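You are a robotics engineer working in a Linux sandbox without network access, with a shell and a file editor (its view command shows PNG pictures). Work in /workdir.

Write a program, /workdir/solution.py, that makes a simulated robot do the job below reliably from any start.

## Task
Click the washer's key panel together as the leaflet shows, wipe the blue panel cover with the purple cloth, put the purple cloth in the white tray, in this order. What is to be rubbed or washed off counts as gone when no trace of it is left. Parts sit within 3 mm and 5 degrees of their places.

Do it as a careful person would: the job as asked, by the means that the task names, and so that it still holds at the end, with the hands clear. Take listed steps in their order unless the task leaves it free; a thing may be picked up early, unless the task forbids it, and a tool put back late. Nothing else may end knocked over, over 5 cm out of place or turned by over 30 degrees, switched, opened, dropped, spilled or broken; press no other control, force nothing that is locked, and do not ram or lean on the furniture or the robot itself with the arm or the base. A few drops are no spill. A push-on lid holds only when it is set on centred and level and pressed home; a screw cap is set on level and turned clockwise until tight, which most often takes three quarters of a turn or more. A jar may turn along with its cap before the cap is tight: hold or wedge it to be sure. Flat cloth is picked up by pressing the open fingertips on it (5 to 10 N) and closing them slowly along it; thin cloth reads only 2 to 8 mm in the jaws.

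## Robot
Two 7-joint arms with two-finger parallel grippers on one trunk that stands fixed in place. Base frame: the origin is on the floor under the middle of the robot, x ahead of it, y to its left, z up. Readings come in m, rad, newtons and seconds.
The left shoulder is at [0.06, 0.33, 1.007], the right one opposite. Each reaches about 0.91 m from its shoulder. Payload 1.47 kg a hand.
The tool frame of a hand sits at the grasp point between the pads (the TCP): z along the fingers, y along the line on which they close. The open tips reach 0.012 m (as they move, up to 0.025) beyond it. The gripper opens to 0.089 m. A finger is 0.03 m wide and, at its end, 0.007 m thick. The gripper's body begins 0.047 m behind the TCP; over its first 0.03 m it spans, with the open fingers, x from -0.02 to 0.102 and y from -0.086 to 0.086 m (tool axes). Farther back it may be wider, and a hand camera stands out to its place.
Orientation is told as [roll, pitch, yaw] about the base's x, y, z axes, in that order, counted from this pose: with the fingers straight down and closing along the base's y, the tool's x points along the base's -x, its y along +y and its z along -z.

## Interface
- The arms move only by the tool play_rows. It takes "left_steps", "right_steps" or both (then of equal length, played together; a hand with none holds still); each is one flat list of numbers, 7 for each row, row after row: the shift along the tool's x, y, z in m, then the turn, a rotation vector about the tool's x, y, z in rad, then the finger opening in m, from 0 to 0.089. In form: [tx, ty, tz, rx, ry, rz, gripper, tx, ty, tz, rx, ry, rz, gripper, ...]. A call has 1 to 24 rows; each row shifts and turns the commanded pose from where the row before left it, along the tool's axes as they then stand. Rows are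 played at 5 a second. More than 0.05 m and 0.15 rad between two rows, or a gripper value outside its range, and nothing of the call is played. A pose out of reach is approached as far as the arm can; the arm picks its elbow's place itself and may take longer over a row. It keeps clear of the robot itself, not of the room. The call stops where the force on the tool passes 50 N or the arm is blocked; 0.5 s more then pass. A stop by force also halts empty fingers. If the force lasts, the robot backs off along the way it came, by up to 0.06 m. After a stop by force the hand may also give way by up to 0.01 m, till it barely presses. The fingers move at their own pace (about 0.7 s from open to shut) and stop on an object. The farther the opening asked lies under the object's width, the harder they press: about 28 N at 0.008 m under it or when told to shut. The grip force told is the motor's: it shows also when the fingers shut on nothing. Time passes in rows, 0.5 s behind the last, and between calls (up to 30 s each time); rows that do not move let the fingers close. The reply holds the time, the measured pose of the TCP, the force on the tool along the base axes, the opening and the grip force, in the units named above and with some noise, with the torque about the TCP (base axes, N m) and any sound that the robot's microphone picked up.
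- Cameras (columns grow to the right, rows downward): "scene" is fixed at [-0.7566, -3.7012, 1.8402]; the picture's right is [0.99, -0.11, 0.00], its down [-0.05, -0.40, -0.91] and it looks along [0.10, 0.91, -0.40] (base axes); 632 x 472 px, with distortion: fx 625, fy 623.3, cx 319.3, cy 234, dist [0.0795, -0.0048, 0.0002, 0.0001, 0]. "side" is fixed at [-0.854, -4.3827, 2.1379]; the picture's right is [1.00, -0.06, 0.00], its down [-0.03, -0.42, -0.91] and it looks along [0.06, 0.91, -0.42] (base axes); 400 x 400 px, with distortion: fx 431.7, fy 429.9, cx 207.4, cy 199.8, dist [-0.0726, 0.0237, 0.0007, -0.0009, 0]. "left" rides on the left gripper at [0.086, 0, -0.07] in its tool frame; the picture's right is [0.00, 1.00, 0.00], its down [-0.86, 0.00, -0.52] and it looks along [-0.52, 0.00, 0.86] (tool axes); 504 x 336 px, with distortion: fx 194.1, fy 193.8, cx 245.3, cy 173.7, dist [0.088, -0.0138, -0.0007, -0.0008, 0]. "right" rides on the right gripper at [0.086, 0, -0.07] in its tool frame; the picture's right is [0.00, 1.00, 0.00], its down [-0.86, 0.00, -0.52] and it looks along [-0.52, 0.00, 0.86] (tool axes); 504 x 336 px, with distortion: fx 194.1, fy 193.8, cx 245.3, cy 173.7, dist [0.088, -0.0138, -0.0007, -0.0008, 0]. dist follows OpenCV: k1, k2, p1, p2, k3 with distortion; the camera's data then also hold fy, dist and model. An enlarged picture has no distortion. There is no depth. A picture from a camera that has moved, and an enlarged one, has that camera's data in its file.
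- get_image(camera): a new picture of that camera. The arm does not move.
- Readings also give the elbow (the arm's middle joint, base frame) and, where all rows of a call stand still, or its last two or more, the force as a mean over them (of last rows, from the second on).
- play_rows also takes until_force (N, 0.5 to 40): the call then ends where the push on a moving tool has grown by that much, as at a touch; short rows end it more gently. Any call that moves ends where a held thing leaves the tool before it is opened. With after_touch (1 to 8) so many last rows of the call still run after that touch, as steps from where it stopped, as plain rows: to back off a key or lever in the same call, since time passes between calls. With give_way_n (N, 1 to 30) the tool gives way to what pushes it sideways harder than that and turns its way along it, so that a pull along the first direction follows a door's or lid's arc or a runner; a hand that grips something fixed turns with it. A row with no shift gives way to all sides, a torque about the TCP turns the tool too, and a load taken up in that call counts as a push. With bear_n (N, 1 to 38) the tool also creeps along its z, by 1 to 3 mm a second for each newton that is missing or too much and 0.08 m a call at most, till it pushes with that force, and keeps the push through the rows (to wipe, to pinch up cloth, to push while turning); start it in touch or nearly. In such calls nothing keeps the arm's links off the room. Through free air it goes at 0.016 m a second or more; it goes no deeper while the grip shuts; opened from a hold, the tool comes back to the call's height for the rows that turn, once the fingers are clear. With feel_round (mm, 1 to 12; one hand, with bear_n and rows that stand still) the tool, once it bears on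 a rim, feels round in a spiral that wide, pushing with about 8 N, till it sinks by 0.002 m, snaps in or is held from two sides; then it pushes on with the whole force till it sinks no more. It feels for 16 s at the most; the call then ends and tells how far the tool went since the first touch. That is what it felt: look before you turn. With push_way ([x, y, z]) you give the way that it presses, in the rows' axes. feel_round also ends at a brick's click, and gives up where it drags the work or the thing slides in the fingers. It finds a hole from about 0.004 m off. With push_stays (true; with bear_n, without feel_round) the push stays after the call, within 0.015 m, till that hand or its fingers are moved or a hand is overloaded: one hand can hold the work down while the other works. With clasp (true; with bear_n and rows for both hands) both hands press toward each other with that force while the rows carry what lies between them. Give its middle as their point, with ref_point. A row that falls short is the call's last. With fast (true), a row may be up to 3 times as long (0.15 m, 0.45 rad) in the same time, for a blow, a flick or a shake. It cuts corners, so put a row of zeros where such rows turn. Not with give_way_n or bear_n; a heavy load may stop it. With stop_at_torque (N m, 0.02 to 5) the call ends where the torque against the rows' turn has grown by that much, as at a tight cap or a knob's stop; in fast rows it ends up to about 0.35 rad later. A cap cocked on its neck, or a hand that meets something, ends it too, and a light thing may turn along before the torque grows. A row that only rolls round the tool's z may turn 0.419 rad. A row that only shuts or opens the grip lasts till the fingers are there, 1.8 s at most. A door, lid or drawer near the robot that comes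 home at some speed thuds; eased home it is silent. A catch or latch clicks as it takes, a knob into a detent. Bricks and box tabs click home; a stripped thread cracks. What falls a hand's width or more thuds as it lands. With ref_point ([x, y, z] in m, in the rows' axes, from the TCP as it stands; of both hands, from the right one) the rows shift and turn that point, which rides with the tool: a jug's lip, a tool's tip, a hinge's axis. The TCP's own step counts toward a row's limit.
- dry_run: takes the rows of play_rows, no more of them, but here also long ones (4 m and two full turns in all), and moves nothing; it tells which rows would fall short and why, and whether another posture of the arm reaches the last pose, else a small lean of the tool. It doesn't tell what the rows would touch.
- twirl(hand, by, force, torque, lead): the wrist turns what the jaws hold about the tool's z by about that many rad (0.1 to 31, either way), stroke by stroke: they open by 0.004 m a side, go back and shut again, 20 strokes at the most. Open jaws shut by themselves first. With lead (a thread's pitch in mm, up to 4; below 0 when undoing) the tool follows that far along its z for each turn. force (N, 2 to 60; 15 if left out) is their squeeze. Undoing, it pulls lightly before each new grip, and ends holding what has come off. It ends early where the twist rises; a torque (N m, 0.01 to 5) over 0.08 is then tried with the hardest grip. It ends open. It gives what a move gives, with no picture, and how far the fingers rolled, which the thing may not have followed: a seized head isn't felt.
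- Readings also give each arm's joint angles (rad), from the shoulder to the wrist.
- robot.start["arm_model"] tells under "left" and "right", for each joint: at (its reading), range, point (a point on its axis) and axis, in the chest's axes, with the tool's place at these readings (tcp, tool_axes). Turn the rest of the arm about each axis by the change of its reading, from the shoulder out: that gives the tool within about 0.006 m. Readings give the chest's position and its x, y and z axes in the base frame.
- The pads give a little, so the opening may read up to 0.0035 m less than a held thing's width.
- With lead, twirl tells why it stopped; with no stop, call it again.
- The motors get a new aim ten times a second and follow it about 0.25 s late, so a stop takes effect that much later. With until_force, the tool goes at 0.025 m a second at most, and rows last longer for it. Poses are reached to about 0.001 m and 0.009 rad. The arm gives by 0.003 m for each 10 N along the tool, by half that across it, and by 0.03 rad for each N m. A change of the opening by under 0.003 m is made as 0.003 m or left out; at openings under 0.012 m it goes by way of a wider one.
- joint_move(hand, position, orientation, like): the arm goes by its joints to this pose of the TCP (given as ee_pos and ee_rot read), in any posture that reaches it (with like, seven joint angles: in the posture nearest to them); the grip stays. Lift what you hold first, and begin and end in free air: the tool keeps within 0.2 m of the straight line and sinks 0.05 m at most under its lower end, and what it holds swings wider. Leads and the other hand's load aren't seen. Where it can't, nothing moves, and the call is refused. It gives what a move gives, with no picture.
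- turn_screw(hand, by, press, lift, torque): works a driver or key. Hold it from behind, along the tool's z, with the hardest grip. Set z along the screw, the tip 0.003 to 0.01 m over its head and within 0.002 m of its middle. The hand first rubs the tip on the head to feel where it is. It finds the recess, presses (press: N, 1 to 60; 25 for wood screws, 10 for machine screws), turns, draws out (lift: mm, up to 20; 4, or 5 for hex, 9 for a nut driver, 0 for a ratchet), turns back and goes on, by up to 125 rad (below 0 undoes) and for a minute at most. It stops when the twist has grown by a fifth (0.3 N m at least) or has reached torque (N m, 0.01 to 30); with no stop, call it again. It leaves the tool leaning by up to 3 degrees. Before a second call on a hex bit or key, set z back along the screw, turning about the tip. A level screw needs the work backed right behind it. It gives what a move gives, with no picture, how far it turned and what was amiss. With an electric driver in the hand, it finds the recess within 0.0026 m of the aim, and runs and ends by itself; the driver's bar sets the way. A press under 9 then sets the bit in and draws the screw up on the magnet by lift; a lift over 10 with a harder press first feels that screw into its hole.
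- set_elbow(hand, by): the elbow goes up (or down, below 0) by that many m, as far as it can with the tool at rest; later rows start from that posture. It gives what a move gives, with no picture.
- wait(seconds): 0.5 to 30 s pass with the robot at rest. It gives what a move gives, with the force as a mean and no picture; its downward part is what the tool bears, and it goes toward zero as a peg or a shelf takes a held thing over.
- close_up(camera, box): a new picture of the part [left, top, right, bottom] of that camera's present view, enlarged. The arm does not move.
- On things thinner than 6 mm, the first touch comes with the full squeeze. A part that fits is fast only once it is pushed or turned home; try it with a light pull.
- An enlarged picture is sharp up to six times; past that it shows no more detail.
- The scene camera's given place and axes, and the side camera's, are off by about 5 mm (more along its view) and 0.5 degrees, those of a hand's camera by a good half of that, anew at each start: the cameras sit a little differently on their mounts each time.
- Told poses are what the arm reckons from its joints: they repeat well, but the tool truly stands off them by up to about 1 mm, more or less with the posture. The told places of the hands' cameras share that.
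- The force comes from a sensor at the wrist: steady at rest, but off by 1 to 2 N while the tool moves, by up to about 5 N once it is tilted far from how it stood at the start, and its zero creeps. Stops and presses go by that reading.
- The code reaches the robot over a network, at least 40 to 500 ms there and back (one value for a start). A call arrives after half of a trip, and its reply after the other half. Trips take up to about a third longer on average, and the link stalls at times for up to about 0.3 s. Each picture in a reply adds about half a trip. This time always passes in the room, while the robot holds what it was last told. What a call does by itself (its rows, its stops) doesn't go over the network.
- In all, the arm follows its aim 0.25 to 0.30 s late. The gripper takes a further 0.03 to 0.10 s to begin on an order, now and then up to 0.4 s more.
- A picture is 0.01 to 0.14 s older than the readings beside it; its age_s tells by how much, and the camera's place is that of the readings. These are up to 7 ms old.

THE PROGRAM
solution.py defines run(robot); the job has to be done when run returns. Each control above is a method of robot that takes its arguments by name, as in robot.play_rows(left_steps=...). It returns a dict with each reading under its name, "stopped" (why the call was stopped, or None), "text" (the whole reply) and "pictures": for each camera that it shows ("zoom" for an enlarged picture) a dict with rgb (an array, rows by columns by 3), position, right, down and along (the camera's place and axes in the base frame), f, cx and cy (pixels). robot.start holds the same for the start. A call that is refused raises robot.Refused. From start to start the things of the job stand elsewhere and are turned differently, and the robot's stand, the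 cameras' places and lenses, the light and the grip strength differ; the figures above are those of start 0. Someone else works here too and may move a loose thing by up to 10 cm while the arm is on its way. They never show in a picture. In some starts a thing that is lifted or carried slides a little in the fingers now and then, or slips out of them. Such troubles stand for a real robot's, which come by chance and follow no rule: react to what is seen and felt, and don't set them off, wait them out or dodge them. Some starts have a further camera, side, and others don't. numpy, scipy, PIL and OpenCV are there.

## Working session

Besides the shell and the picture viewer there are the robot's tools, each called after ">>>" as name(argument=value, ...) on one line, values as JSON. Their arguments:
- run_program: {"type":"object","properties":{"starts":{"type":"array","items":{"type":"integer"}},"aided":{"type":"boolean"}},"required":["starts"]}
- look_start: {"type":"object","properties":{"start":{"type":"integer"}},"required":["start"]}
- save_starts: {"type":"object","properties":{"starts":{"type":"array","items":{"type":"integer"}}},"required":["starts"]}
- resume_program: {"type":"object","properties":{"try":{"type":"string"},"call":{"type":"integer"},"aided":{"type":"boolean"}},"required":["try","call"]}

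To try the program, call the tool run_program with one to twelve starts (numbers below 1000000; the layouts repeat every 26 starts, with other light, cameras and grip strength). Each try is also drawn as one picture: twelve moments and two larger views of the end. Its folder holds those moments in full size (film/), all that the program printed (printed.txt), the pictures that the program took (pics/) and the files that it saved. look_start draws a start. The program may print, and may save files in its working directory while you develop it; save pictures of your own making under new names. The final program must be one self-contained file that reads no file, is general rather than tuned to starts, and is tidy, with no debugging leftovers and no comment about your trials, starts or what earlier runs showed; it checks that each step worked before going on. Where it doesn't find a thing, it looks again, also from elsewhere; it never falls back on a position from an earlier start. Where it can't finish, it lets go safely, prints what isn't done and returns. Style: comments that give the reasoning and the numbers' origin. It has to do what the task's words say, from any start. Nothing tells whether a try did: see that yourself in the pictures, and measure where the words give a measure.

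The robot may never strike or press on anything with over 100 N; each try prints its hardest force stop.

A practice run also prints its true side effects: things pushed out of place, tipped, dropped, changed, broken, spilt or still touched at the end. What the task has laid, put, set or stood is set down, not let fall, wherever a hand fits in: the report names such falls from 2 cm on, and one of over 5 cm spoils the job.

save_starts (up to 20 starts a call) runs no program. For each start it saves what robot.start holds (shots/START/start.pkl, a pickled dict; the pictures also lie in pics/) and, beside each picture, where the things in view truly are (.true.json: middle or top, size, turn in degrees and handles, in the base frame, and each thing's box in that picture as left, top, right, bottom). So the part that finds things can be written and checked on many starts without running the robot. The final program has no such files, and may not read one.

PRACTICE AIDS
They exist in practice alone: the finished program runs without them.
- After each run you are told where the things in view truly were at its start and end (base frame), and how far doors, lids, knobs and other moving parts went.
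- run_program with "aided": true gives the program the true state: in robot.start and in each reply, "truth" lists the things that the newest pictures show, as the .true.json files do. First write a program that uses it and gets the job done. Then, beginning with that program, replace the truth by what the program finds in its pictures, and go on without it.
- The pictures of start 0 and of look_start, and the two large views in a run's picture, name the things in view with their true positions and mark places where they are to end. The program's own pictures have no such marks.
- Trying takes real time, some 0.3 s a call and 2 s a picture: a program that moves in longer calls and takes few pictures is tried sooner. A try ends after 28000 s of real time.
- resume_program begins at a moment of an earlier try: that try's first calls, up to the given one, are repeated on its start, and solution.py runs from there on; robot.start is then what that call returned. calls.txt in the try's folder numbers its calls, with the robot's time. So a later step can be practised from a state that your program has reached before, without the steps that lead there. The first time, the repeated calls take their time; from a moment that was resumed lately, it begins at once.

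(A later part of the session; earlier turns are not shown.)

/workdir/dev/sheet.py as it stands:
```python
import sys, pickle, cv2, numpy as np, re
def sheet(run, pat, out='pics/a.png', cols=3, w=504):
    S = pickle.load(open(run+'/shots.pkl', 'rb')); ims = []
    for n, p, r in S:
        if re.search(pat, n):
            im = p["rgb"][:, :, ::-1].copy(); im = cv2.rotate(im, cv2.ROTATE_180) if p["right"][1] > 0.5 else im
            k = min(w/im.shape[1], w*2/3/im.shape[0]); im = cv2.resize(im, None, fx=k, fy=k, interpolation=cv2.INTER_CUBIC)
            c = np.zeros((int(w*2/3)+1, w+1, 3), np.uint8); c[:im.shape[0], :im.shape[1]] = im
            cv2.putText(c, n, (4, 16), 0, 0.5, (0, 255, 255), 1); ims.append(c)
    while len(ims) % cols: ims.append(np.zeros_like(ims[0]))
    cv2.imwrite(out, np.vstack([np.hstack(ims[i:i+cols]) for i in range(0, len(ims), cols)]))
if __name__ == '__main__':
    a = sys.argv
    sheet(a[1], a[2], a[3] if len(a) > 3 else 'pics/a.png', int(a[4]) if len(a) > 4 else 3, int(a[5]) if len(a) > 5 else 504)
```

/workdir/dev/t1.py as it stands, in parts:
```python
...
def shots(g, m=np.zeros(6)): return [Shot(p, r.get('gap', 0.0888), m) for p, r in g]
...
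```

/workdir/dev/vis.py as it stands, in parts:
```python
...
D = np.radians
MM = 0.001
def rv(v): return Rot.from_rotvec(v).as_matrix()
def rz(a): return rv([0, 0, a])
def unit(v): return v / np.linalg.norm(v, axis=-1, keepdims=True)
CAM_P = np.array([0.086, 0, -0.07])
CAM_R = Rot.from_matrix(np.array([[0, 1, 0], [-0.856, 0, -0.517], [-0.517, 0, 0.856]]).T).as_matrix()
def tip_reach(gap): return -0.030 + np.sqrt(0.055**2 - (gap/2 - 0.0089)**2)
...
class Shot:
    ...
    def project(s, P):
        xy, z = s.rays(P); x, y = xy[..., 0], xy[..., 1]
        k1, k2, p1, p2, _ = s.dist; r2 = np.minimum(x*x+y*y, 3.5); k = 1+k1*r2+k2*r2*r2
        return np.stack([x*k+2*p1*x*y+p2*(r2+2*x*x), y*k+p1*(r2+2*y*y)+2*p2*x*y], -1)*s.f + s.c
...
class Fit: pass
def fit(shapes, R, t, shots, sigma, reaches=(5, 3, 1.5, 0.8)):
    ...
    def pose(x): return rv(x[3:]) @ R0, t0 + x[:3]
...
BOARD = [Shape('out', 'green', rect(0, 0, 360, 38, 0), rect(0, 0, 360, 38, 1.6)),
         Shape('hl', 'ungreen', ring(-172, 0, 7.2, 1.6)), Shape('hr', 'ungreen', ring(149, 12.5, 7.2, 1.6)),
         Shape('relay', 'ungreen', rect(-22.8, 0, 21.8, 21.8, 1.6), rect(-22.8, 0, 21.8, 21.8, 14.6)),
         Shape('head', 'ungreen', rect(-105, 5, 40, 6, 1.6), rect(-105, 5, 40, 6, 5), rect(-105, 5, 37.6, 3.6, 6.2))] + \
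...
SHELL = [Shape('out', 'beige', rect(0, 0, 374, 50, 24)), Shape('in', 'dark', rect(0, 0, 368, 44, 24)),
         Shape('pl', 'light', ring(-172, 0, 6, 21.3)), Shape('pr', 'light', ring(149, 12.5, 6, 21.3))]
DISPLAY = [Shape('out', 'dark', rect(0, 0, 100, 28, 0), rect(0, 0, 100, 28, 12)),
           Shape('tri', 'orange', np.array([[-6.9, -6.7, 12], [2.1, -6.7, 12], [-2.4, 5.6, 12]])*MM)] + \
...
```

View /workdir/runs/008_start1/film.png

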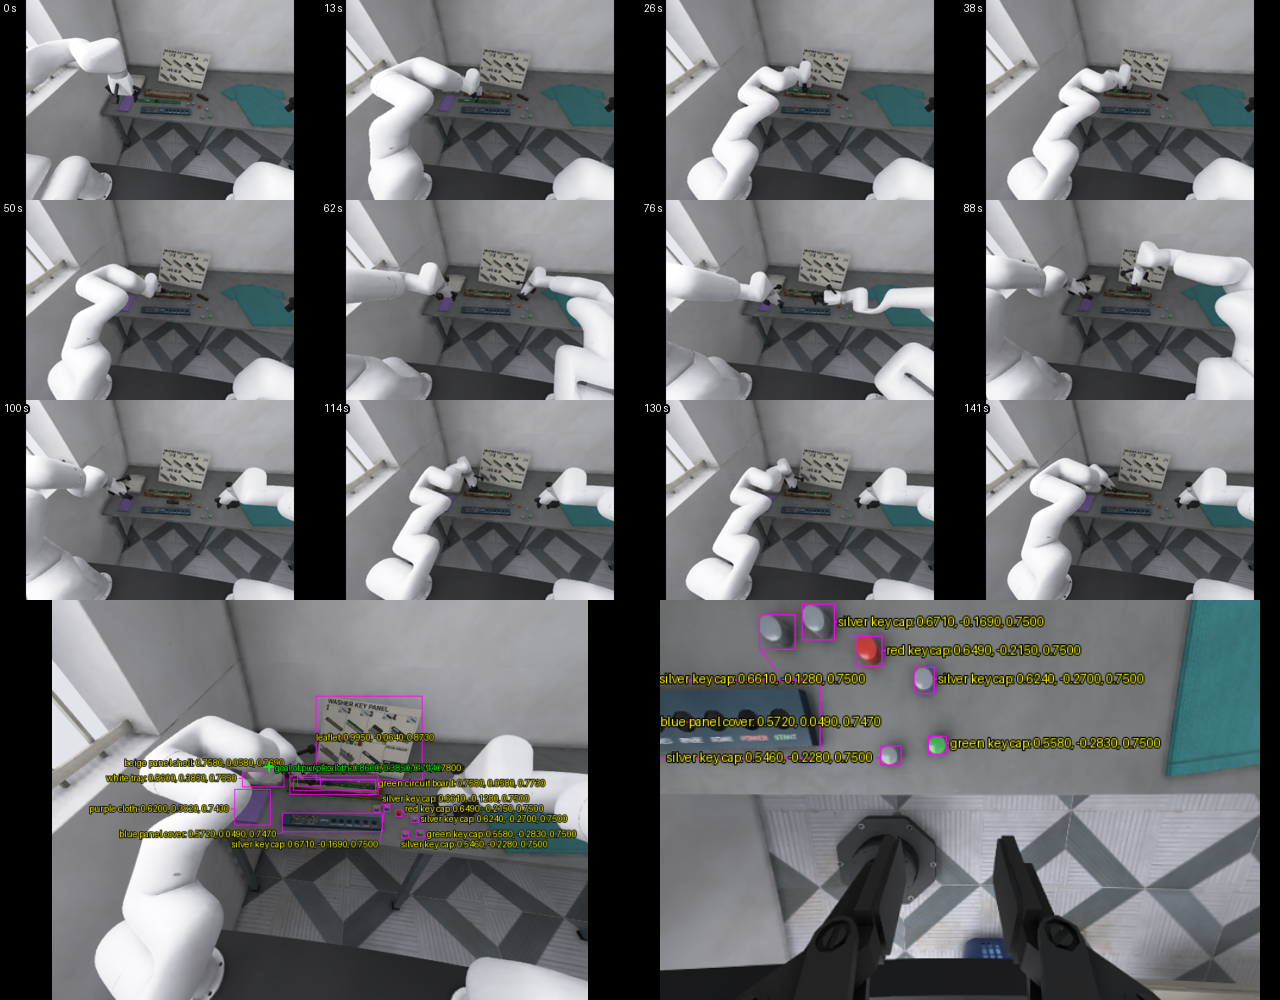

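```bash
cd /workdir; ls pics; for r in runs/00[4-8]*; do python3 -c "
import pickle,sys
S=pickle.load(open('$r/shots.pkl','rb')); print('$r',[s[0] for s in S])"; done; cat runs/008_start1/printed.txt | cut -c1-330; cat dev/ortho.py
```

```text
a.png
b.png
sheet_scene0.png
sheet_scene1.png
runs/004_start0 ['leaf', 'leafz', 'leafz', 'leafz', 'leafz', 'leafz', 'top', 'topz', 'topz']
runs/005_start0 ['leaf', 'leaf_0', 'leaf_1', 'leaf_2', 'leaf_3', 'leaf_4', 'leaf_5', 'caps', 'caps_0', 'caps_1', 'caps_2', 'caps_3', 'disp', 'disp_0', 'disp_1', 'lowR', 'lowR_0', 'lowR_1', 'lowR_2', 'lowR_3', 'shR', 'shR_0', 'shR_1', 'shR_2', 'shR_3', 'shL', 'shL_0', 'shL_1', 'shL_2', 'shL_3', 'bdL', 'bdL_0', 'bdL_1', 'bdL_2', 'cvL', 'cvL_0', 'cvL_1', 'cvL_2', 'cvR', 'cvR_0', 'cvR_1', 'cloth', 'cloth_0', 'cloth_1']
runs/006_start1 ['Lover', 'Lcv0', 'Lcv0_0', 'Lcv0_1', 'Lcv1', 'Lcv1_0', 'Lcv1_1', 'Lcv2', 'Lcv2_0', 'Lcv2_1', 'Lcv3', 'Lcv3_0', 'Lcv3_1', 'Lcv4', 'Lcv4_0', 'Lcv4_1', 'Lcv5', 'Lcv5_0', 'Lcv5_1', 'Lcvw', 'Lcvw_0', 'Lcvw_1', 'Lbd0', 'Lbd0_0', 'Lbd0_1', 'Lbd1', 'Lbd1_0', 'Lbd1_1', 'Lbd2', 'Lbd2_0', 'Lbd2_1', 'Lbd3', 'Lbd3_0', 'Lbd3_1', 'Lsh0', 'Lsh0_0', 'Lsh1', 'Lsh1_0', 'Lsh1_1', 'Rover', 'Rcv0', 'Rcv0_0', 'Rcv0_1', 'Rcv1', 'Rcv1_0', 'Rcv1_1', 'Rcv2', 'Rcv2_0', 'Rcv2_1', 'Rcv3', 'Rcv3_0', 'Rcv3_1', 'Rcv4', 'Rcv4_0', 'Rcv4_1', 'Rcv5', 'Rcv5_0', 'Rcv5_1', 'Rcvw', 'Rcvw_0', 'Rcvw_1', 'Rbd1', 'Rbd1_0', 'Rbd1_1', 'Rbd2', 'Rbd2_0', 'Rbd2_1', 'Rbd3', 'Rbd3_0', 'Rbd3_1', 'Rsh1', 'Rsh1_0', 'Rsh1_1', 'Rsh2', 'Rsh2_0', 'Rdp0', 'Rdp0_0', 'Rcaps', 'Rcaps_0', 'Rcaps_1', 'Rcaps_2']
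runs/007_start1 ['sh', 'sh_0', 'sh_1', 'bd', 'bd_0', 'pre', 'pre_0', 'held0', 'held0_0', 'held0_1', 'held1', 'held2', 'down', 'end', 'end_0', 'end_1']
runs/008_start1 ['sh', 'sh_0', 'sh_1', 'bd', 'held0', 'held1', 'held2', 'end', 'end_0', 'end_1', 'dp', 'dp_0', 'under', 'under_0', 'dpl', 'dpl_0', 'hd0', 'hd0_0', 'hd1', 'hd1_0', 'hd2', 'hd2_0', 'dtouch', 'dtouch_0', 'end2', 'end2_0']
  [settle] t=7.6 p=[722.2  49.9 851. ] dc=[-0.5 -0.1 -0.7] dr=[0.1 0.  0.1] gap=0.0888 F=[ 0.3  0.1 -0.5] T=[-0.02  0.   -0.01] []
  [settle] t=8.7 p=[722.2  49.9 851.3] dc=[-0.5 -0.1 -0.4] dr=[ 0.  0. -0.] gap=0.0888 F=[ 0.2  0.1 -0.5] T=[-0.02 -0.02 -0.01] []
  [settle] t=9.8 p=[722.2  49.9 851.3] dc=[-0.5 -0.1 -0.4] dr=[ 0.  0. -0.] gap=0.0888 F=[ 0.2  0.  -0.5] T=[-0.01 -0.02  0.  ] []
shell [758.39  48.27 751.39] [ -0.06  -0.11 -90.04] 0.865414710485133
board [666.86 112.27 739.98] [  0.23  -0.19 -87.35] 0.8175965665236051
  [down] t=16.4 p=[661.4 134.9 771.1] dc=[-0.   0.3 -0.2] dr=[ 0.  -0.1  0.2] gap=0.0296 F=[ 0.3  0.3 -0.1] T=[-0.04  0.03 -0.01] []
  [grip] t=17.8 p=[661.4 134.2 771.2] dc=[-0.  -0.4 -0.1] dr=[ 0.  -0.1  0.1] gap=0.0221 F=[-0.3 -0.3  0.7] T=[0.27 0.04 0.06] []
held expected [757.71  47.91 780.93] [ -0.06   0.11 -90.01] seen [758.07  46.38 781.81] [  1.41  -0.11 -90.04] 0.68 375
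held expected [758.27  48.62 781.54] [ -0.08  -0.23 -90.06] seen [758.14  48.33 781.54] [  0.54  -0.15 -90.1 ] 0.69 379
held expected [759.01  48.5  781.1 ] [  0.08   0.35 -90.05] seen [759.09  48.47 781.14] [  0.16   0.4  -90.16] 0.7 384
  [touch] t=30.4 p=[754.9  71.6 791.8] dc=[-0.  -0.5  0. ] dr=[ 0.1 -0.2 -0.2] gap=0.0221 F=[0.1 0.1 0.3] T=[-0.1  -0.02 -0.03] ['stopped in row 13']
    board [758.6   47.6  761.35] [  0.22  -0.1  -90.21]
  [bear 8] t=33.0 p=[755.2  71.4 791.5] dc=[ 0.3 -0.7 -0.3] dr=[ 0.1 -0.7 -0.2] gap=0.0221 F=[-2.1  0.5  7.3] T=[ 0.1  -0.11 -0.04] []
    board [759.18  47.4  761.09] [  0.73  -0.1  -90.21]
  [bear 16] t=35.6 p=[755.7  71.  791.2] dc=[ 0.8 -1.1 -0.6] dr=[ 0.1 -1.2 -0.2] gap=0.0221 F=[-7.7  3.  15.3] T=[ 0.12 -0.13  0.12] []
    board [759.95  47.   760.82] [  1.25  -0.09 -90.21]
  [bear 24] t=38.2 p=[755.7  70.9 790.8] dc=[ 0.8 -1.2 -1. ] dr=[ 0.  -1.2 -0.2] gap=0.0221 F=[-13.    5.5  22.9] T=[ 0.06  0.01 -0.07] []
    board [759.94  46.84 760.47] [  1.25  -0.2  -90.24]
  [bear 32] t=40.8 p=[755.8  70.9 790.7] dc=[ 0.9 -1.2 -1.1] dr=[ 0.  -1.2 -0.2] gap=0.0221 F=[-17.9   7.   30.6] T=[0.18 0.22 0.01] []
    board [760.04  46.84 760.37] [  1.25  -0.2  -90.24]
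  [resync] t=41.8 p=[755.8  70.9 790.7] dc=[ 0.9 -1.2 -1.1] dr=[ 0.  -1.2 -0.2] gap=0.0221 F=[-17.8   7.2  30.5] T=[0.17 0.22 0.  ] []
    board [760.04  46.84 760.37] [  1.25  -0.2  -90.24]
  [open] t=44.1 p=[755.6  71.  790.9] dc=[-0.2  0.1  0.2] dr=[0. 0. 0.] gap=0.0304 F=[ 0.   0.1 -0.1] T=[-0.03  0.   -0.01] []
  [go] t=46.3 p=[755.4  72.2 814.3] dc=[ -0.4   1.3 -26.4] dr=[-0.   1.2 -0. ] gap=0.0304 F=[ 0.2 -0.1 -0.4] T=[0.01 0.01 0.  ] []
  [go] t=48.3 p=[755.4  72.2 814.3] dc=[ -0.4   1.3 -26.4] dr=[-0.   1.2 -0. ] gap=0.0888 F=[ 0.3 -0.1 -0.4] T=[0.01 0.03 0.  ] []
  [go] t=50.1 p=[720.6 149.1 805.9] dc=[ -0.6   0.8 -25.2] dr=[0.1 1.5 0. ] gap=0.0888 F=[ 0.4  0.1 -0.2] T=[-0.02  0.03 -0.01] []
board [758.42  47.48 760.59] [  0.34  -0.32 -90.04] 0.7732558139534884
shell [758.98  47.27 751.56] [ -0.03  -0.13 -90.06] 0.9420442571127503
  [go] t=53.2 p=[501.  300.5 928.7] dc=[  1.    0.5 -21.3] dr=[-0.1  1.3  0.3] gap=0.0888 F=[ 0.3 -0.1 -0.4] T=[0.   0.04 0.  ] []
  [go] t=56.6 p=[ 724.4 -251.7  817.1] dc=[ 1.7  0.3 -0.6] dr=[ 0.1  0.1 -0.4] gap=0.0888 F=[-0.9  0.1  1.3] T=[-0.03 -0.01 -0.02] []
disp [ 760.15 -252.35  741.03] [   0.14   -0.07 -125.7 ] 0.8852459016393442
  [go] t=59.7 p=[ 761.2 -253.9  816.4] dc=[ 1.8 -0.5 -0.2] dr=[ 0.1 -0.4 -0.3] gap=0.0451 F=[ 0.2 -0.2  0.2] T=[0.02 0.03 0.01] []
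  [down] t=62.3 p=[ 761.7 -254.   768.1] dc=[ 2.3 -0.6 -0.5] dr=[ 0.1 -0.4 -0.3] gap=0.0451 F=[ 0.4 -0.1  0.4] T=[0.   0.07 0.  ] []
  [grip] t=63.7 p=[ 761.7 -254.1  768.2] dc=[ 2.3 -0.7 -0.4] dr=[ 0.1  0.1 -0.3] gap=0.028 F=[0.2 0.  0.1] T=[0.   0.03 0.  ] []
  [go] t=66.5 p=[ 761.3 -252.7  918.6] dc=[1.9 0.7 0. ] dr=[ 0.1  0.1 -0.3] gap=0.028 F=[ 0.   0.  -0.2] T=[-0.01  0.   -0.01] []
  [go] t=70.0 p=[ 604.8    0.3 1006.9] dc=[ 2.5  0.8 -0.3] dr=[-0.2 -0.3 -0.2] gap=0.028 F=[ 0.5 -0.2 -0.5] T=[0.04 0.08 0.01] []
  [go] t=71.8 p=[500.3 250.6 879.4] dc=[  0.3   0.6 -20.6] dr=[-0.   1.4  0.4] gap=0.0888 F=[ 0.1 -0.2 -0.4] T=[0.02 0.01 0.  ] []
  [go] t=73.2 p=[500.3 250.6 879.5] dc=[  0.3   0.6 -20.5] dr=[-0.   1.4  0.4] gap=0.0888 F=[ 0.2 -0.1 -0.3] T=[0.01 0.01 0.  ] []
  [go] t=76.2 p=[564.6 -24.9 908.1] dc=[ 2.3  0.8 -0.7] dr=[-0.  -0.1 -0.2] gap=0.028 F=[1.9 0.5 2. ] T=[-0.31  0.03  0.26] []
  [go] t=79.2 p=[550.5 220.7 878. ] dc=[  0.5   0.7 -22. ] dr=[0.1 1.3 0.3] gap=0.0888 F=[-0.3  0.1 -0.9] T=[-0.11 -0.1   0.04] []
  [go] t=81.6 p=[561.7 130.8 822.5] dc=[  1.7   0.8 -17.5] dr=[1.6 0.6 0.4] gap=0.0888 F=[-0.2  1.6  8.7] T=[ 0.97 -0.22  0.11] []
  [go] t=84.8 p=[551.5 300.2 928.2] dc=[  1.5   0.2 -21.8] dr=[-0.   1.4  0.1] gap=0.0888 F=[-0.1  0.  -0.6] T=[-0.06 -0.06  0.02] []
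  [go] t=87.8 p=[604.6  -0.  976.4] dc=[ 2.3  0.5 -0.8] dr=[-0.1 -0.1 -0.1] gap=0.028 F=[ 0.7 -0.2 -0.5] T=[0.03 0.09 0.01] []
  [go] t=90.5 p=[669.8  -0.6 786.4] dc=[ 2.5 -0.1 -0.8] dr=[-0.1 -0.1 -0.1] gap=0.028 F=[ 0.6  0.1 -0.1] T=[-0.02  0.08  0.02] []
  [set] t=93.2 p=[669.8  -0.3 768.1] dc=[2.5 0.2 0. ] dr=[-0.1 -0.1 -0.1] gap=0.028 F=[ 0.6 -0.1  0.2] T=[0.06 0.07 0.  ] ['stopped in row 11']
  [go] t=96.3 p=[669.8  -0.3 828.1] dc=[ 2.5  0.2 -0. ] dr=[-0.1 -0.1 -0.1] gap=0.0451 F=[ 0.4 -0.5  0.1] T=[0.06 0.05 0.  ] []
  [go] t=99.9 p=[ 500.7 -298.5  950. ] dc=[0.7 1.5 0. ] dr=[-0.1 -0.1  0.1] gap=0.0451 F=[-0.1  0.2  0.6] T=[-0.04  0.02 -0.03] []
  [go] t=102.1 p=[550.7 199.8 897.5] dc=[  0.7  -0.2 -22.5] dr=[0.1 1.5 0.2] gap=0.0888 F=[-0.1 -0.3 -0.3] T=[ 0.02 -0.02  0.01] []
  [go] t=104.3 p=[666.5  29.3 813.1] dc=[ -1.1   0.1 -24.8] dr=[ 0.   1.3 -0.2] gap=0.0448 F=[ 0.1 -0.2 -0.2] T=[0.02 0.   0.  ] []
disp [667.93  -1.3  740.13] [  0.19  -0.15 -90.54] 0.7673267326732673
  [go] t=106.2 p=[666.   -2.5 772.1] dc=[ -1.9  -0.1 -25. ] dr=[0.  1.3 0.4] gap=0.0448 F=[ 0.  -0.2 -0.2] T=[ 0.01 -0.01  0.  ] []
  [down] t=107.4 p=[665.8  -2.5 767.4] dc=[-2.1 -0.1  0. ] dr=[0.  1.3 0.4] gap=0.0448 F=[ 0.1 -0.3  0.2] T=[ 0.01 -0.02  0.  ] ['stopped in row 3 ']
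  [grip] t=109.0 p=[666.1  -1.9 768.6] dc=[-1.8  0.5  1.2] dr=[ 0.  1. -0.] gap=0.028 F=[0.9 0.  2.1] T=[ 0.02 -0.05  0.  ] []
  [go] t=111.2 p=[666.6  -2.  812.6] dc=[-1.3  0.4  0.2] dr=[-0.1  1.6 -0. ] gap=0.028 F=[ 0.  -0.3 -0.5] T=[ 0.02 -0.01  0.  ] []
  [go] t=114.4 p=[754.9 154.9 807.3] dc=[-1.7  0.2 -2.6] dr=[-0.1  1.6 -0.1] gap=0.028 F=[ 0.1 -0.2 -0.4] T=[0.02 0.01 0.  ] []
hd expected [755.93 155.45 778.79] [ -1.61  -0.13 -90.1 ] seen [753.25 155.18 779.63] [ -1.24  -0.39 -89.91] 0.79 565
  [go] t=116.2 p=[759.6 154.6 809.8] dc=[-1.6  0.1 -1.9] dr=[0.1 1.3 0.1] gap=0.028 F=[-0.1 -0.2 -0.6] T=[ 0.01 -0.01  0.  ] []
hd expected [758.67 155.19 782.1 ] [  0.27   0.25 -89.89] seen [758.51 155.43 782.18] [  0.09   0.32 -89.92] 0.74 529
  [go] t=117.9 p=[759.5 154.5 808.8] dc=[-1.7 -0.  -2.1] dr=[-0.1  1.1  0.3] gap=0.028 F=[ 0.1 -0.2 -0.7] T=[ 0.    0.01 -0.01] []
hd expected [758.47 155.08 781.17] [  0.2   -0.19 -89.89] seen [758.6  155.17 780.79] [ -0.05  -0.2  -89.92] 0.71 508
  [go] t=119.6 p=[759.6 154.6 809.6] dc=[-1.5  0.1 -1.9] dr=[-0.3  1.2  0.3] gap=0.028 F=[ 0.2 -0.2 -0.6] T=[ 0.02  0.02 -0.01] []
  [touch] t=122.2 p=[759.8 155.  795.7] dc=[-1.3  0.5  0. ] dr=[-0.4  1.2  0.4] gap=0.028 F=[ 0.  -0.4  0.4] T=[ 0.   -0.02  0.  ] ['stopped in row 10']
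    disp [758.9  155.62 767.69] [ -0.05  -0.32 -89.92]
  [bear 8] t=125.0 p=[760.7 154.7 796. ] dc=[-0.4  0.2  0.3] dr=[-0.3  1.3  0.2] gap=0.028 F=[-1.8  0.8  7. ] T=[-0.12  0.03 -0.04] []
    disp [759.75 155.37 768.  ] [ -0.16  -0.2  -90.08]
  [bear 16] t=127.6 p=[761.2 154.8 795.7] dc=[0.1 0.3 0. ] dr=[-0.7  0.9  0.1] gap=0.028 F=[-5.4  1.6 16.3] T=[-0.28  0.08 -0.07] []
    disp [760.43 155.28 767.69] [  0.22  -0.6  -90.23]
  [bear 24] t=130.2 p=[761.5 154.4 795. ] dc=[ 0.4 -0.1 -0.7] dr=[-0.7  0.7  0.2] gap=0.028 F=[-9.5  2.9 24.9] T=[-0.23  0.16  0.03] []
    disp [760.84 154.88 766.98] [  0.43  -0.6  -90.15]
  [bear 32] t=132.8 p=[761.7 154.3 794.9] dc=[ 0.6 -0.2 -0.8] dr=[-0.6  0.7  0.3] gap=0.028 F=[-15.7   4.2  32.9] T=[-0.13  0.27  0.15] []
    disp [761.06 154.81 766.88] [  0.49  -0.54 -90.02]
  [resync] t=133.8 p=[761.7 154.3 794.9] dc=[ 0.6 -0.2 -0.8] dr=[-0.6  0.7  0.4] gap=0.028 F=[-15.7   4.3  33.1] T=[-0.12  0.27  0.16] []
    disp [761.06 154.83 766.88] [  0.49  -0.49 -89.9 ]
  [open] t=135.8 p=[761.4 154.3 794.8] dc=[-0.3  0.  -0.1] dr=[-0.2  0.4 -0.1] gap=0.0296 F=[-2.5 -0.1  0.6] T=[0.01 0.03 0.01] []
  [up] t=136.9 p=[760.2 155.1 793.3] dc=[-1.5  0.8  0. ] dr=[ 0.1  0.5 -0.1] gap=0.0288 F=[-1.4  0.  -0.2] T=[0.02 0.02 0.01] ['stopped in row 2 ']
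  [go] t=138.9 p=[759.2 155.1 793.9] dc=[-2.5  0.8  0.6] dr=[ 0.5  0.6 -0.1] gap=0.0883 F=[ 0.  -0.2 -0.2] T=[ 0.03 -0.02  0.01] []
  [go] t=141.3 p=[730.1 175.1 831.8] dc=[-2.   0.5  0.7] dr=[ 0.6  0.9 -0.3] gap=0.0883 F=[ 0.2 -0.1 -0.4] T=[-0.01  0.   -0.01] []
disp [762.74 153.22 777.51] [ 17.17   9.08 -90.14] 0.2709529276693456
shell [757.12  44.64 757.55] [  0.16   1.   -89.23] 0.9108108108108108
import sys, pickle, cv2, numpy as np
sys.path.insert(0,'dev')
from base import proj
def ortho(pics, c, yaw, z, half_u, half_v, res=0.0002):
    "u along the part (to the right = base -y at yaw -90), v up = away from the robot"
    us = np.arange(-half_u, half_u, res)+res/2; vs = -(np.arange(-half_v, half_v, res)+res/2)
    U, V = np.meshgrid(us, vs); a = np.radians(yaw)
    P = np.stack([c[0]+U*np.cos(a)-V*np.sin(a), c[1]+U*np.sin(a)+V*np.cos(a), np.full_like(U, z)], -1)
    out = np.zeros(U.shape+(3,), np.uint8)
    for p in pics:
        uv = proj(p, P.reshape(-1, 3)).reshape(U.shape+(2,)).astype(np.float32)
        h, w = p['rgb'].shape[:2]
        ok = (uv[..., 0] > 0) & (uv[..., 0] < w-1) & (uv[..., 1] > 0) & (uv[..., 1] < h-1) & ((P-p['position']) @ p['along'] > 0)
        im = cv2.remap(p['rgb'], uv[..., 0], uv[..., 1], cv2.INTER_CUBIC); out[ok] = im[ok]
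    return out
def grid(im, half_u, half_v, res, u0=0, step=0.01):
    im = im[:, :, ::-1].copy()
    for k in range(-40, 41):
        x = int(round((k*step-u0+half_u)/res))
        if 0 <= x < im.shape[1]:
            cv2.line(im, (x, 0), (x, 10), (0, 255, 255), 1); cv2.putText(im, str(int(k*step*1000)), (x+2, 20), 0, 0.35, (0, 255, 255), 1)
        y = int(round((half_v-k*step)/res))
        if 0 <= y < im.shape[0]:
            cv2.line(im, (0, y), (10, y), (0, 255, 255), 1)
    return im
if __name__ == '__main__':
    S = {n: p for n, p, r in pickle.load(open('runs/005_start0/shots.pkl', 'rb'))}
    rows = []
    for names, c, yaw, z in ((['caps', 'bdL', 'bdL_0', 'bdL_1', 'bdL_2', 'caps_3'], (0.65, 0.037), -90, 0.7416),
                      (['cvL_0', 'cvL_1', 'cvL_2', 'cvR_0', 'cvR_1'], (0.563, 0.092), -85, 0.754),
                      (['shR_0', 'shR_1', 'shL_0', 'shL_1'], (0.76, 0.05), -90, 0.776),
                      (['shR_0', 'shR_1', 'shL_0', 'shL_1'], (0.76, 0.05), -90, 0.757)):
        rows.append(grid(ortho([S[n] for n in names], c, yaw, z, 0.2, 0.035), 0.2, 0.035, 0.0002))
    cv2.imwrite('pics/a.png', np.vstack(rows))
```

```bash
cd /workdir; python3 dev/sheet.py runs/005_start0 '^leaf' pics/a.png 3 600; python3 dev/sheet.py runs/005_start0 '^(caps|cloth|lowR)' pics/b.png 4 450
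```

```text
(no output)
```

View /workdir/pics/a.png

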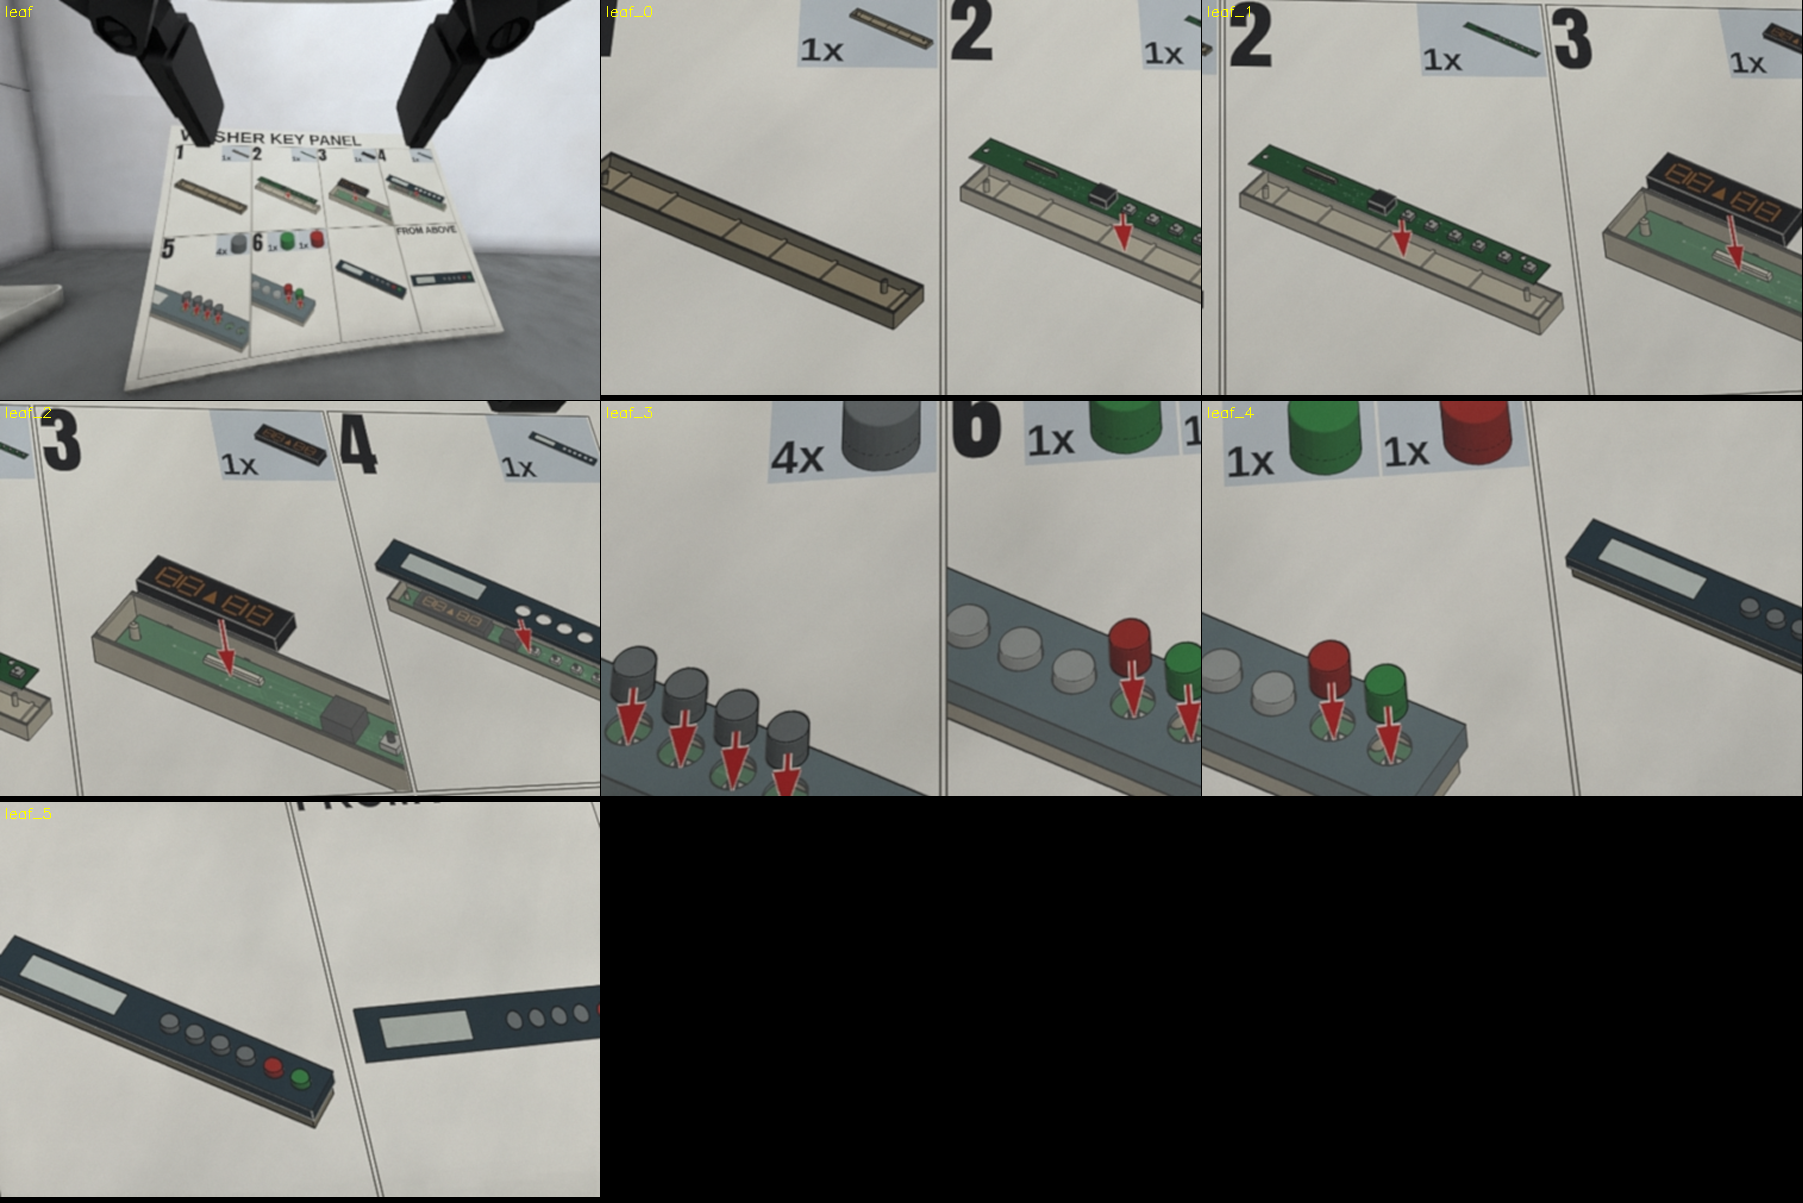

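View /workdir/pics/b.png

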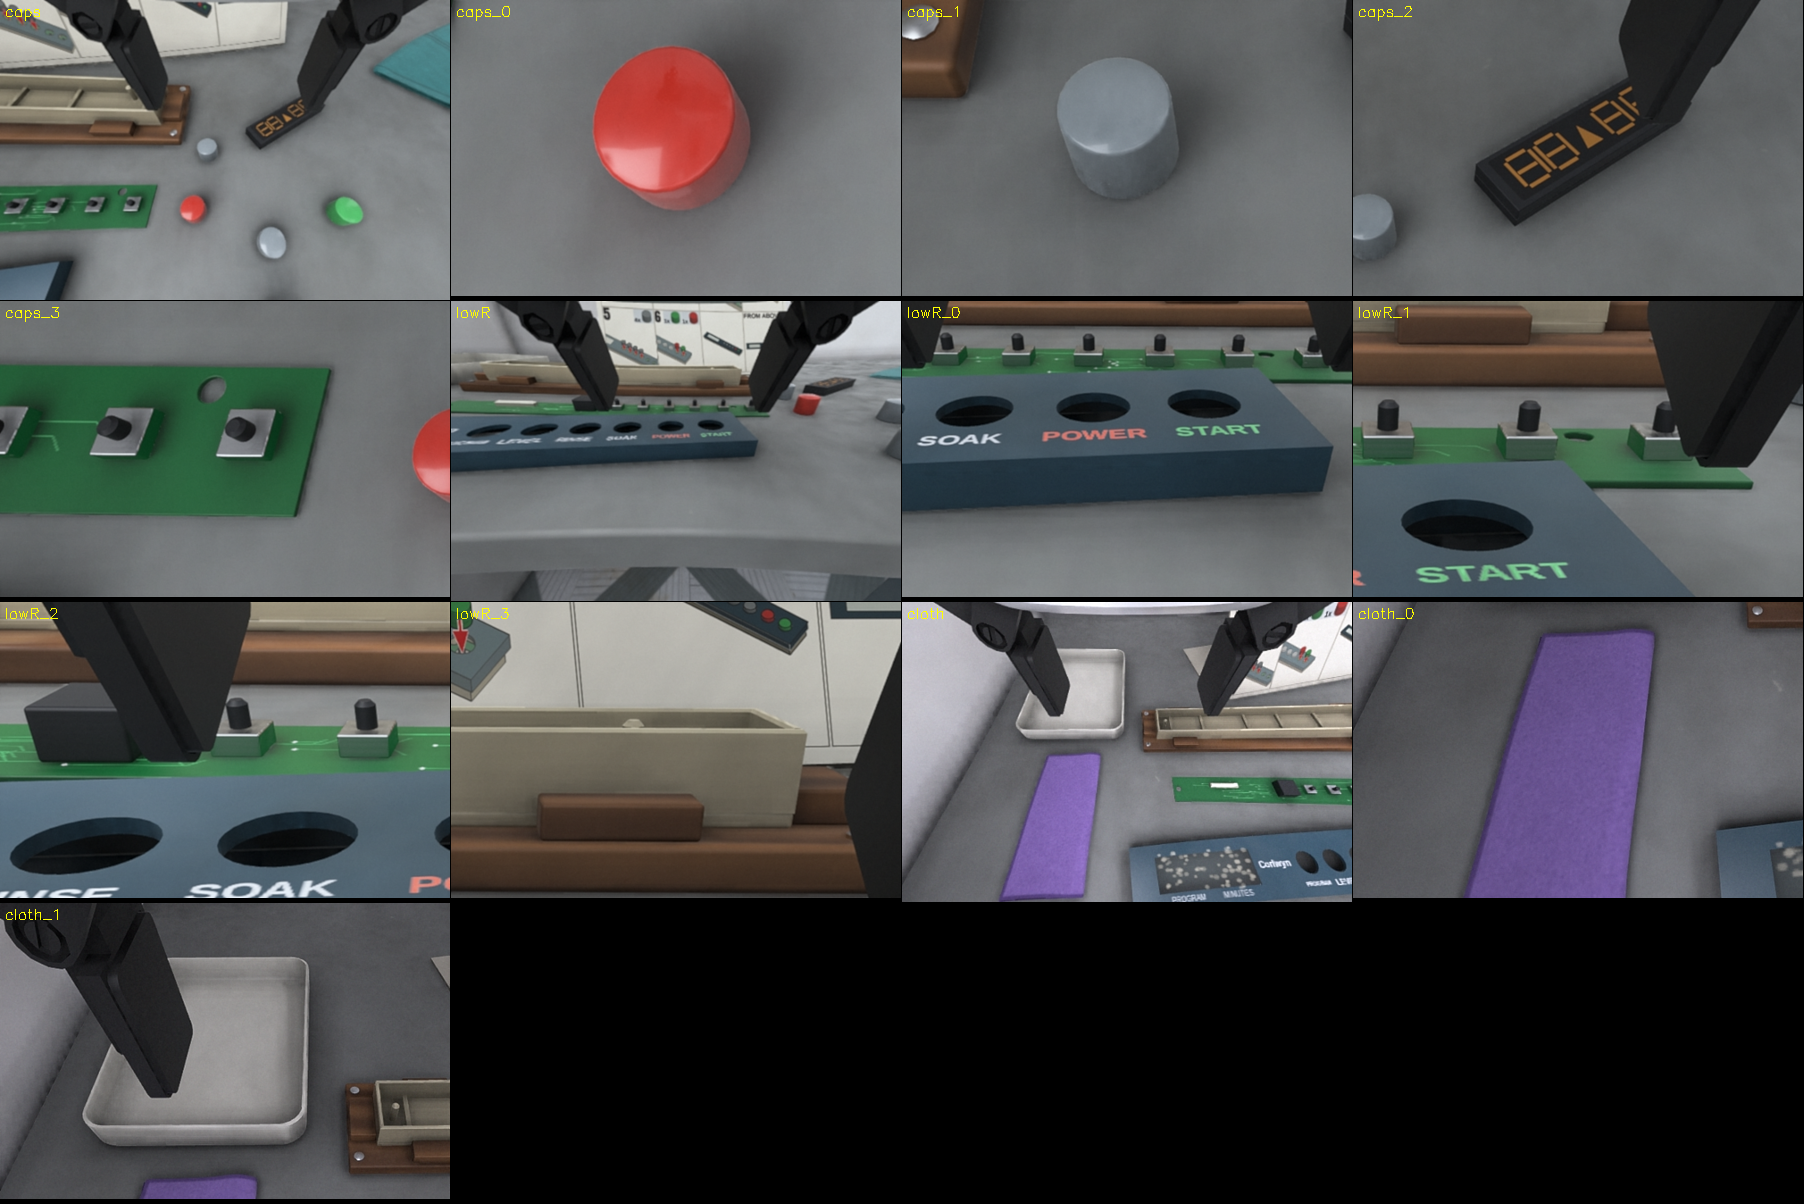

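```bash
cd /workdir; cp dev/hand.py dev/hand_old.py; cat > dev/hand.py <<'EOF'
import pickle
np.set_printoptions(suppress=True, linewidth=170, precision=4)
UP = np.array([0, 0, 1.0])
norm = np.linalg.norm
def told_rot(rpy): return Rot.from_euler('xyz', rpy).as_matrix() @ np.diag([-1.0, 1.0, -1.0])
def attitude(heading=0.0, tilt=0.0): return rz(heading) @ rv([0, -tilt, 0]) @ np.diag([1.0, -1.0, -1.0])
def yaw_of(R): return np.arctan2(R[1, 0], R[0, 0])
def angle(A, B): return Rot.from_matrix(A @ B.T).magnitude()
def show(R, t): return f"{(t*1000).round(2)} {np.degrees(Rot.from_matrix(R).as_euler('xyz')).round(2)}"
SHOTS = []
def keep(name, pic, last=None):
    SHOTS.append((name, pic, last)); pickle.dump(SHOTS, open('shots.pkl', 'wb'))
class Hand:
    def __init__(s, robot, side):
        s.r, s.side, s.mount = robot, side, np.zeros(6)
        s.read(robot.start); s.aim = 0.089 if s.gap > 0.085 else s.gap; s.cp, s.cR = s.p, s.R
        s.shoulder = np.array([0.06, 0.33 if side == 'left' else -0.33, 1.007])
    def read(s, r):
        s.last = r; s.p = np.array(r[s.side+'_ee_pos']); s.R = told_rot(r[s.side+'_ee_rot'])
        s.gap = r[s.side+'_finger_gap']; s.force = np.array(r[s.side+'_wrist_force']); s.torque = np.array(r[s.side+'_torque'])
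        s.notes = [l for l in r['text'].split('\n') if not l.startswith(('left_', 'right_', 'chest', 'time', 'head pan')) and 'joints allow' not in l]
        return r
    def say(s, tag=''): print(f'  [{tag}] t={s.last["time"]} p={(s.p*1000).round(1)} dc={((s.p-s.cp)*1000).round(1)} dr={np.degrees(Rot.from_matrix(s.R@s.cR.T).as_rotvec()).round(1)} gap={s.gap} F={s.force} T={s.torque}', [n[:230] if 'as much as' not in n else n[:17] for n in s.notes] or '')
    def rows(s, p, R, step=0.045, ang=0.14):
        r = Rot.from_matrix(s.cR.T @ R).as_rotvec(); d = np.array(p) - s.cp
        n = int(max(1, np.ceil(norm(d)/step-1e-6), np.ceil(norm(r)/ang)))
        return [[*((s.cR @ rv(r*i/n)).T @ d/n), *(r/n), s.aim] for i in range(n)]
    def still(s, n): return [[0, 0, 0, 0, 0, 0, s.aim]]*n
    def play(s, rows, **k):
        for i in range(0, len(rows), 24):
            part = rows[i:i+24]
            s.read(s.r.play_rows(**{s.side+'_steps': [float(v) for r in part for v in r]}, **k))
            for r in part: s.cp, s.cR = s.cp + s.cR @ r[:3], s.cR @ rv(r[3:6])
            if s.last['stopped']:
                s.cp, s.cR = s.p, s.R
                return False
        return True
    def go(s, p=None, R=None, gap=None, step=0.045, exact=0):
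        p = s.p if p is None else np.array(p); R = s.R if R is None else R; s.aim = s.aim if gap is None else gap
        for i in range(1+exact):
            s.cp, s.cR = s.p, s.R
            s.play(s.rows(p, R, step) + s.still(3))
            if s.notes or norm(s.p-p) > 0.0025: s.say('go')
            if norm(s.p-p) < 0.0003 and angle(s.R, R) < D(0.2): break
    def shift(s, d, step=0.005, R=None):
        s.play(s.rows(s.cp + d, s.cR if R is None else R, step) + s.still(3))
        if s.notes: s.say('shift')
    def touch(s, depth, newtons=3, step=0.002):
        return not s.play(s.rows(s.cp - UP*depth, s.cR, step), until_force=newtons)
    def give(s):
        out = unit((s.p - s.shoulder)*[1, 1, 0]); side = np.cross(UP, out); r = norm((s.p - s.shoulder)[:2])
        k = (r/0.72)**1.3
        return MM*k*(0.6*np.outer(out, out) + 0.7*np.outer(side, side) + 0.97*np.outer(UP, UP) + 0.33*(np.outer(out, UP) + np.outer(UP, out)))
    def press(s, *levels):
        s.play(s.still(3)); zero = s.force; cp0, p0 = s.cp, s.p
        for n in levels:
            s.play(s.rows(s.cp - s.give() @ (UP*n - (s.force - zero)), s.cR, 0.003) + s.still(3)); s.say(f'press {n}')
        s.shift(s.give() @ (s.force - zero)); s.say('eased')
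    def grip(s, gap): s.aim = gap; s.play(s.still(4))
    def wait(s, t=0.5): s.read(s.r.wait(seconds=t))
    def now(s): return s.R @ s.held[0], s.p + s.R @ s.held[1]
    def hold(s, pose): s.held = (s.R.T @ pose[0], s.R.T @ (pose[1]-s.p))
    def bring(s, goal, **k):
        Rt = goal[0] @ s.held[0].T; s.go(goal[1] - Rt @ s.held[1], Rt, **k)
    def turn_home(s):
        q = s.last[s.side+'_joint angles'][6]
        s.play([[0, 0, 0, 0, 0, -np.sign(q)*(1 if s.side == 'right' else -1)*np.pi/8, s.aim]]*8 + s.still(3))
    def view(s, target, dist, heading=0.0, tilt=D(31), **k):
        R = attitude(heading, tilt); s.go(np.array(target) - R @ (CAM_P + dist*CAM_R[:, 2]), R, **k)
    def look(s, name, spots=(), wide=True):
        pic = s.r.get_image(camera=s.side)['pictures'][s.side]; keep(name, pic, dict(gap=s.gap, mount=s.mount, side=s.side))
        out = [Shot(pic, s.gap, s.mount)]
        for i, (P, h) in enumerate(spots):
            u, v = out[0].project(np.array(P)); u = np.clip(u, h, 504-h); v = np.clip(v, h*2/3, 336-h*2/3)
            z = s.r.close_up(camera=s.side, box=[int(u-h), int(v-h*2/3), int(u+h), int(v+h*2/3)])['pictures']['zoom']
            keep(f'{name}_{i}', z, dict(gap=s.gap, mount=s.mount, side=s.side)); out.append(Shot(z, s.gap, s.mount))
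        return out
def truth(robot, name, r=None): return [t for t in (r or robot.start)['truth'] if t['name'] == name]
def tpose(t): return rz(D(t['yaw'])), np.array([t['centre'][0], t['centre'][1], t['foot_top_z'][0]])
def at(pose, u=0, v=0, w=0): return pose[1] + pose[0] @ np.array([u, v, w])*MM
def rel(a, b): return a[0].T @ b[0], a[0].T @ (b[1]-a[1])
FREE = [.01, .01, .01, .05, .05, .05]
FLAT = [.01, .01, .002, .004, .004, .05]
def pinch(R, gap, corner):
    "TCP that puts the finger's lowest edge at the given point"
    return np.array(corner) - R @ np.array([-0.015, 0, tip_reach(gap)])
def flat(f): return rz(yaw_of(f.R)), f.t
def servo(H, shapes, goal, name, spots, sigma=FREE, n=4, tol=0.0003, atol=D(0.2)):
    for i in range(n):
        b = H.now(); f = fit(shapes, *b, H.look(f'{name}{i}', [(at(b, *s[:3]), s[3]) for s in spots]), sigma)
        print(name, 'expected', show(*rel(goal, b)), 'seen', show(*rel(goal, (f.R, f.t))), round(f.share, 2), f.n)
        H.hold((f.R, f.t))
        if norm(f.t-goal[1]) < tol and angle(f.R, goal[0]) < atol or i == n-1: break
        H.bring(goal)
def hands(robot):
    R = Hand(robot, 'right'); L = Hand(robot, 'left')
    L.mount = np.r_[np.array([-2.43, -1.27, -1.47])*MM, D([-0.08, 0, 0.1])]; R.mount = np.r_[np.array([0.98, 0.03, 7.37])*MM, D([-0.01, 0.22, 0.12])]
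    return L, R
EOF
cat > dev/ex7.py <<'EOF'
def run(robot):
    L, R = hands(robot)
    bd = tpose(truth(robot, 'green circuit board')[0]); sh = (rz(D(-90)), np.array([.76, .05, .752]))
    dp = tpose(truth(robot, 'black display block')[0])
    L.turn_home(); R.turn_home()
    L.view(at(sh, 0, 0, 24), 0.18)
    f = fit(SHELL, *sh, L.look('sh', [(at(sh, -165, 0, 24), 50), (at(sh, 160, 0, 24), 50)]), FLAT); print('shell', show(f.R, f.t), f.share); sh = flat(f)
    # response to small steps
    for d in ([.3,0,0],[.3,0,0],[.3,0,0],[-.3,0,0],[-.3,0,0],[-.3,0,0],[0,.3,0],[0,.3,0],[0,.3,0],[0,-.3,0],[0,-.3,0],[0,0,-1],[0,0,-1],[0,0,1]):
        p0 = L.p; L.shift(np.array(d)*MM); print('step', d, ((L.p-p0)*1000).round(2), L.last['left_ee_rot'])
    for a in (.1, .1, .1, .1, -.1, -.1, -.1, -.1):
        p0 = L.p; L.shift(np.zeros(3), R=rz(D(a)) @ L.cR); print('turn', a, ((L.p-p0)*1000).round(2), L.last['left_ee_rot'])
    A = attitude(yaw_of(bd[0])+D(90), D(15))
    L.go(pinch(A, 0.03, at(bd, -22.6, -45, 70)), A, 0.03)
    f = fit(BOARD, *bd, L.look('bd'), FLAT); bd = flat(f); print('board', show(f.R, f.t), f.share)
    A = attitude(yaw_of(bd[0])+D(90), D(15))
    L.go(pinch(A, 0.03, at(bd, -22.6, -12.5, 20)), A, exact=2); L.say('over')
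    L.touch(0.0164, step=0.004); L.say('down')
    L.grip(0); L.say('grip'); L.hold(bd)
    L.shift(UP*0.045, 0.01)
    goal = (sh[0], at(sh, 0, 0, 28))
    L.bring((goal[0], goal[1]+UP*0.008), step=0.02); servo(L, BOARD, goal, 'held', [])
    L.touch(0.03); L.say('touch'); print('    board', show(*rel(sh, L.now())))
    L.press(8, 16, 24, 30); print('    board', show(*rel(sh, L.now())))
    print([t for t in L.last['truth'] if 'board' in t['name'] or 'shell' in t['name']])
    L.shift(UP*0.003, 0.001); L.say('pull')
    ss = L.look('pull')
    f = fit(SHELL, *sh, ss, FREE); print('shell pulled', show(*rel(sh, (f.R, f.t))), f.share)
    L.touch(0.01, step=0.001); L.say('touch')
    L.grip(0.03); L.say('open'); L.shift(UP*0.05, 0.01)
    L.view(at(sh, -100, 0, 24), 0.16, gap=0.089)
    ss = L.look('end', [(at(sh, -150, 0, 12), 70), (at(sh, -60, 0, 12), 70)])
    f = fit(BOARD, sh[0], at(sh, 0, 0, 8), ss, FREE); print('board', show(f.R, f.t), f.share)
    f = fit(SHELL, *sh, ss, FREE); print('shell', show(f.R, f.t), f.share)
    L.go([0.5, 0.3, 0.95], attitude(0, D(15)))
    R.view(at(dp, 0, 0, 12), 0.17)
    f = fit(DISPLAY, *dp, R.look('dp', [(at(dp, 0, 0, 12), 75)]), FLAT); dp = flat(f); print('disp', show(f.R, f.t), f.share)
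    A = attitude(yaw_of(dp[0])+np.pi, D(10))
    R.go(pinch(A, 0.045, at(dp, 12, 0, 25)), A, 0.045, exact=1)
    R.touch(0.023, step=0.004); R.say('down')
    R.grip(0); R.say('grip'); R.hold(dp)
    for g in (0.029, 0, 0.0285, 0, 0.028, 0, 0.0295, 0, 0.03, 0):
        R.grip(g); print('   gap asked', g, 'got', R.gap, R.last['right_grasp_force'], R.notes)
    R.shift(UP*0.04, 0.01)
    R.bring((rz(D(-90)), np.array([0.665, 0.0, 0.78])), step=0.03)
    R.touch(0.05); R.say('set')
    R.grip(0.045); R.shift(UP*0.06, 0.02); R.go([0.5, -0.3, 0.95], attitude(0, D(15)))
    L.go([0.55, 0.2, 0.92], attitude(D(-90), D(20)))
    L.wait()
EOF
cat dev/vis.py dev/hand.py dev/ex7.py > solution.py
```

```text
(no output)
```

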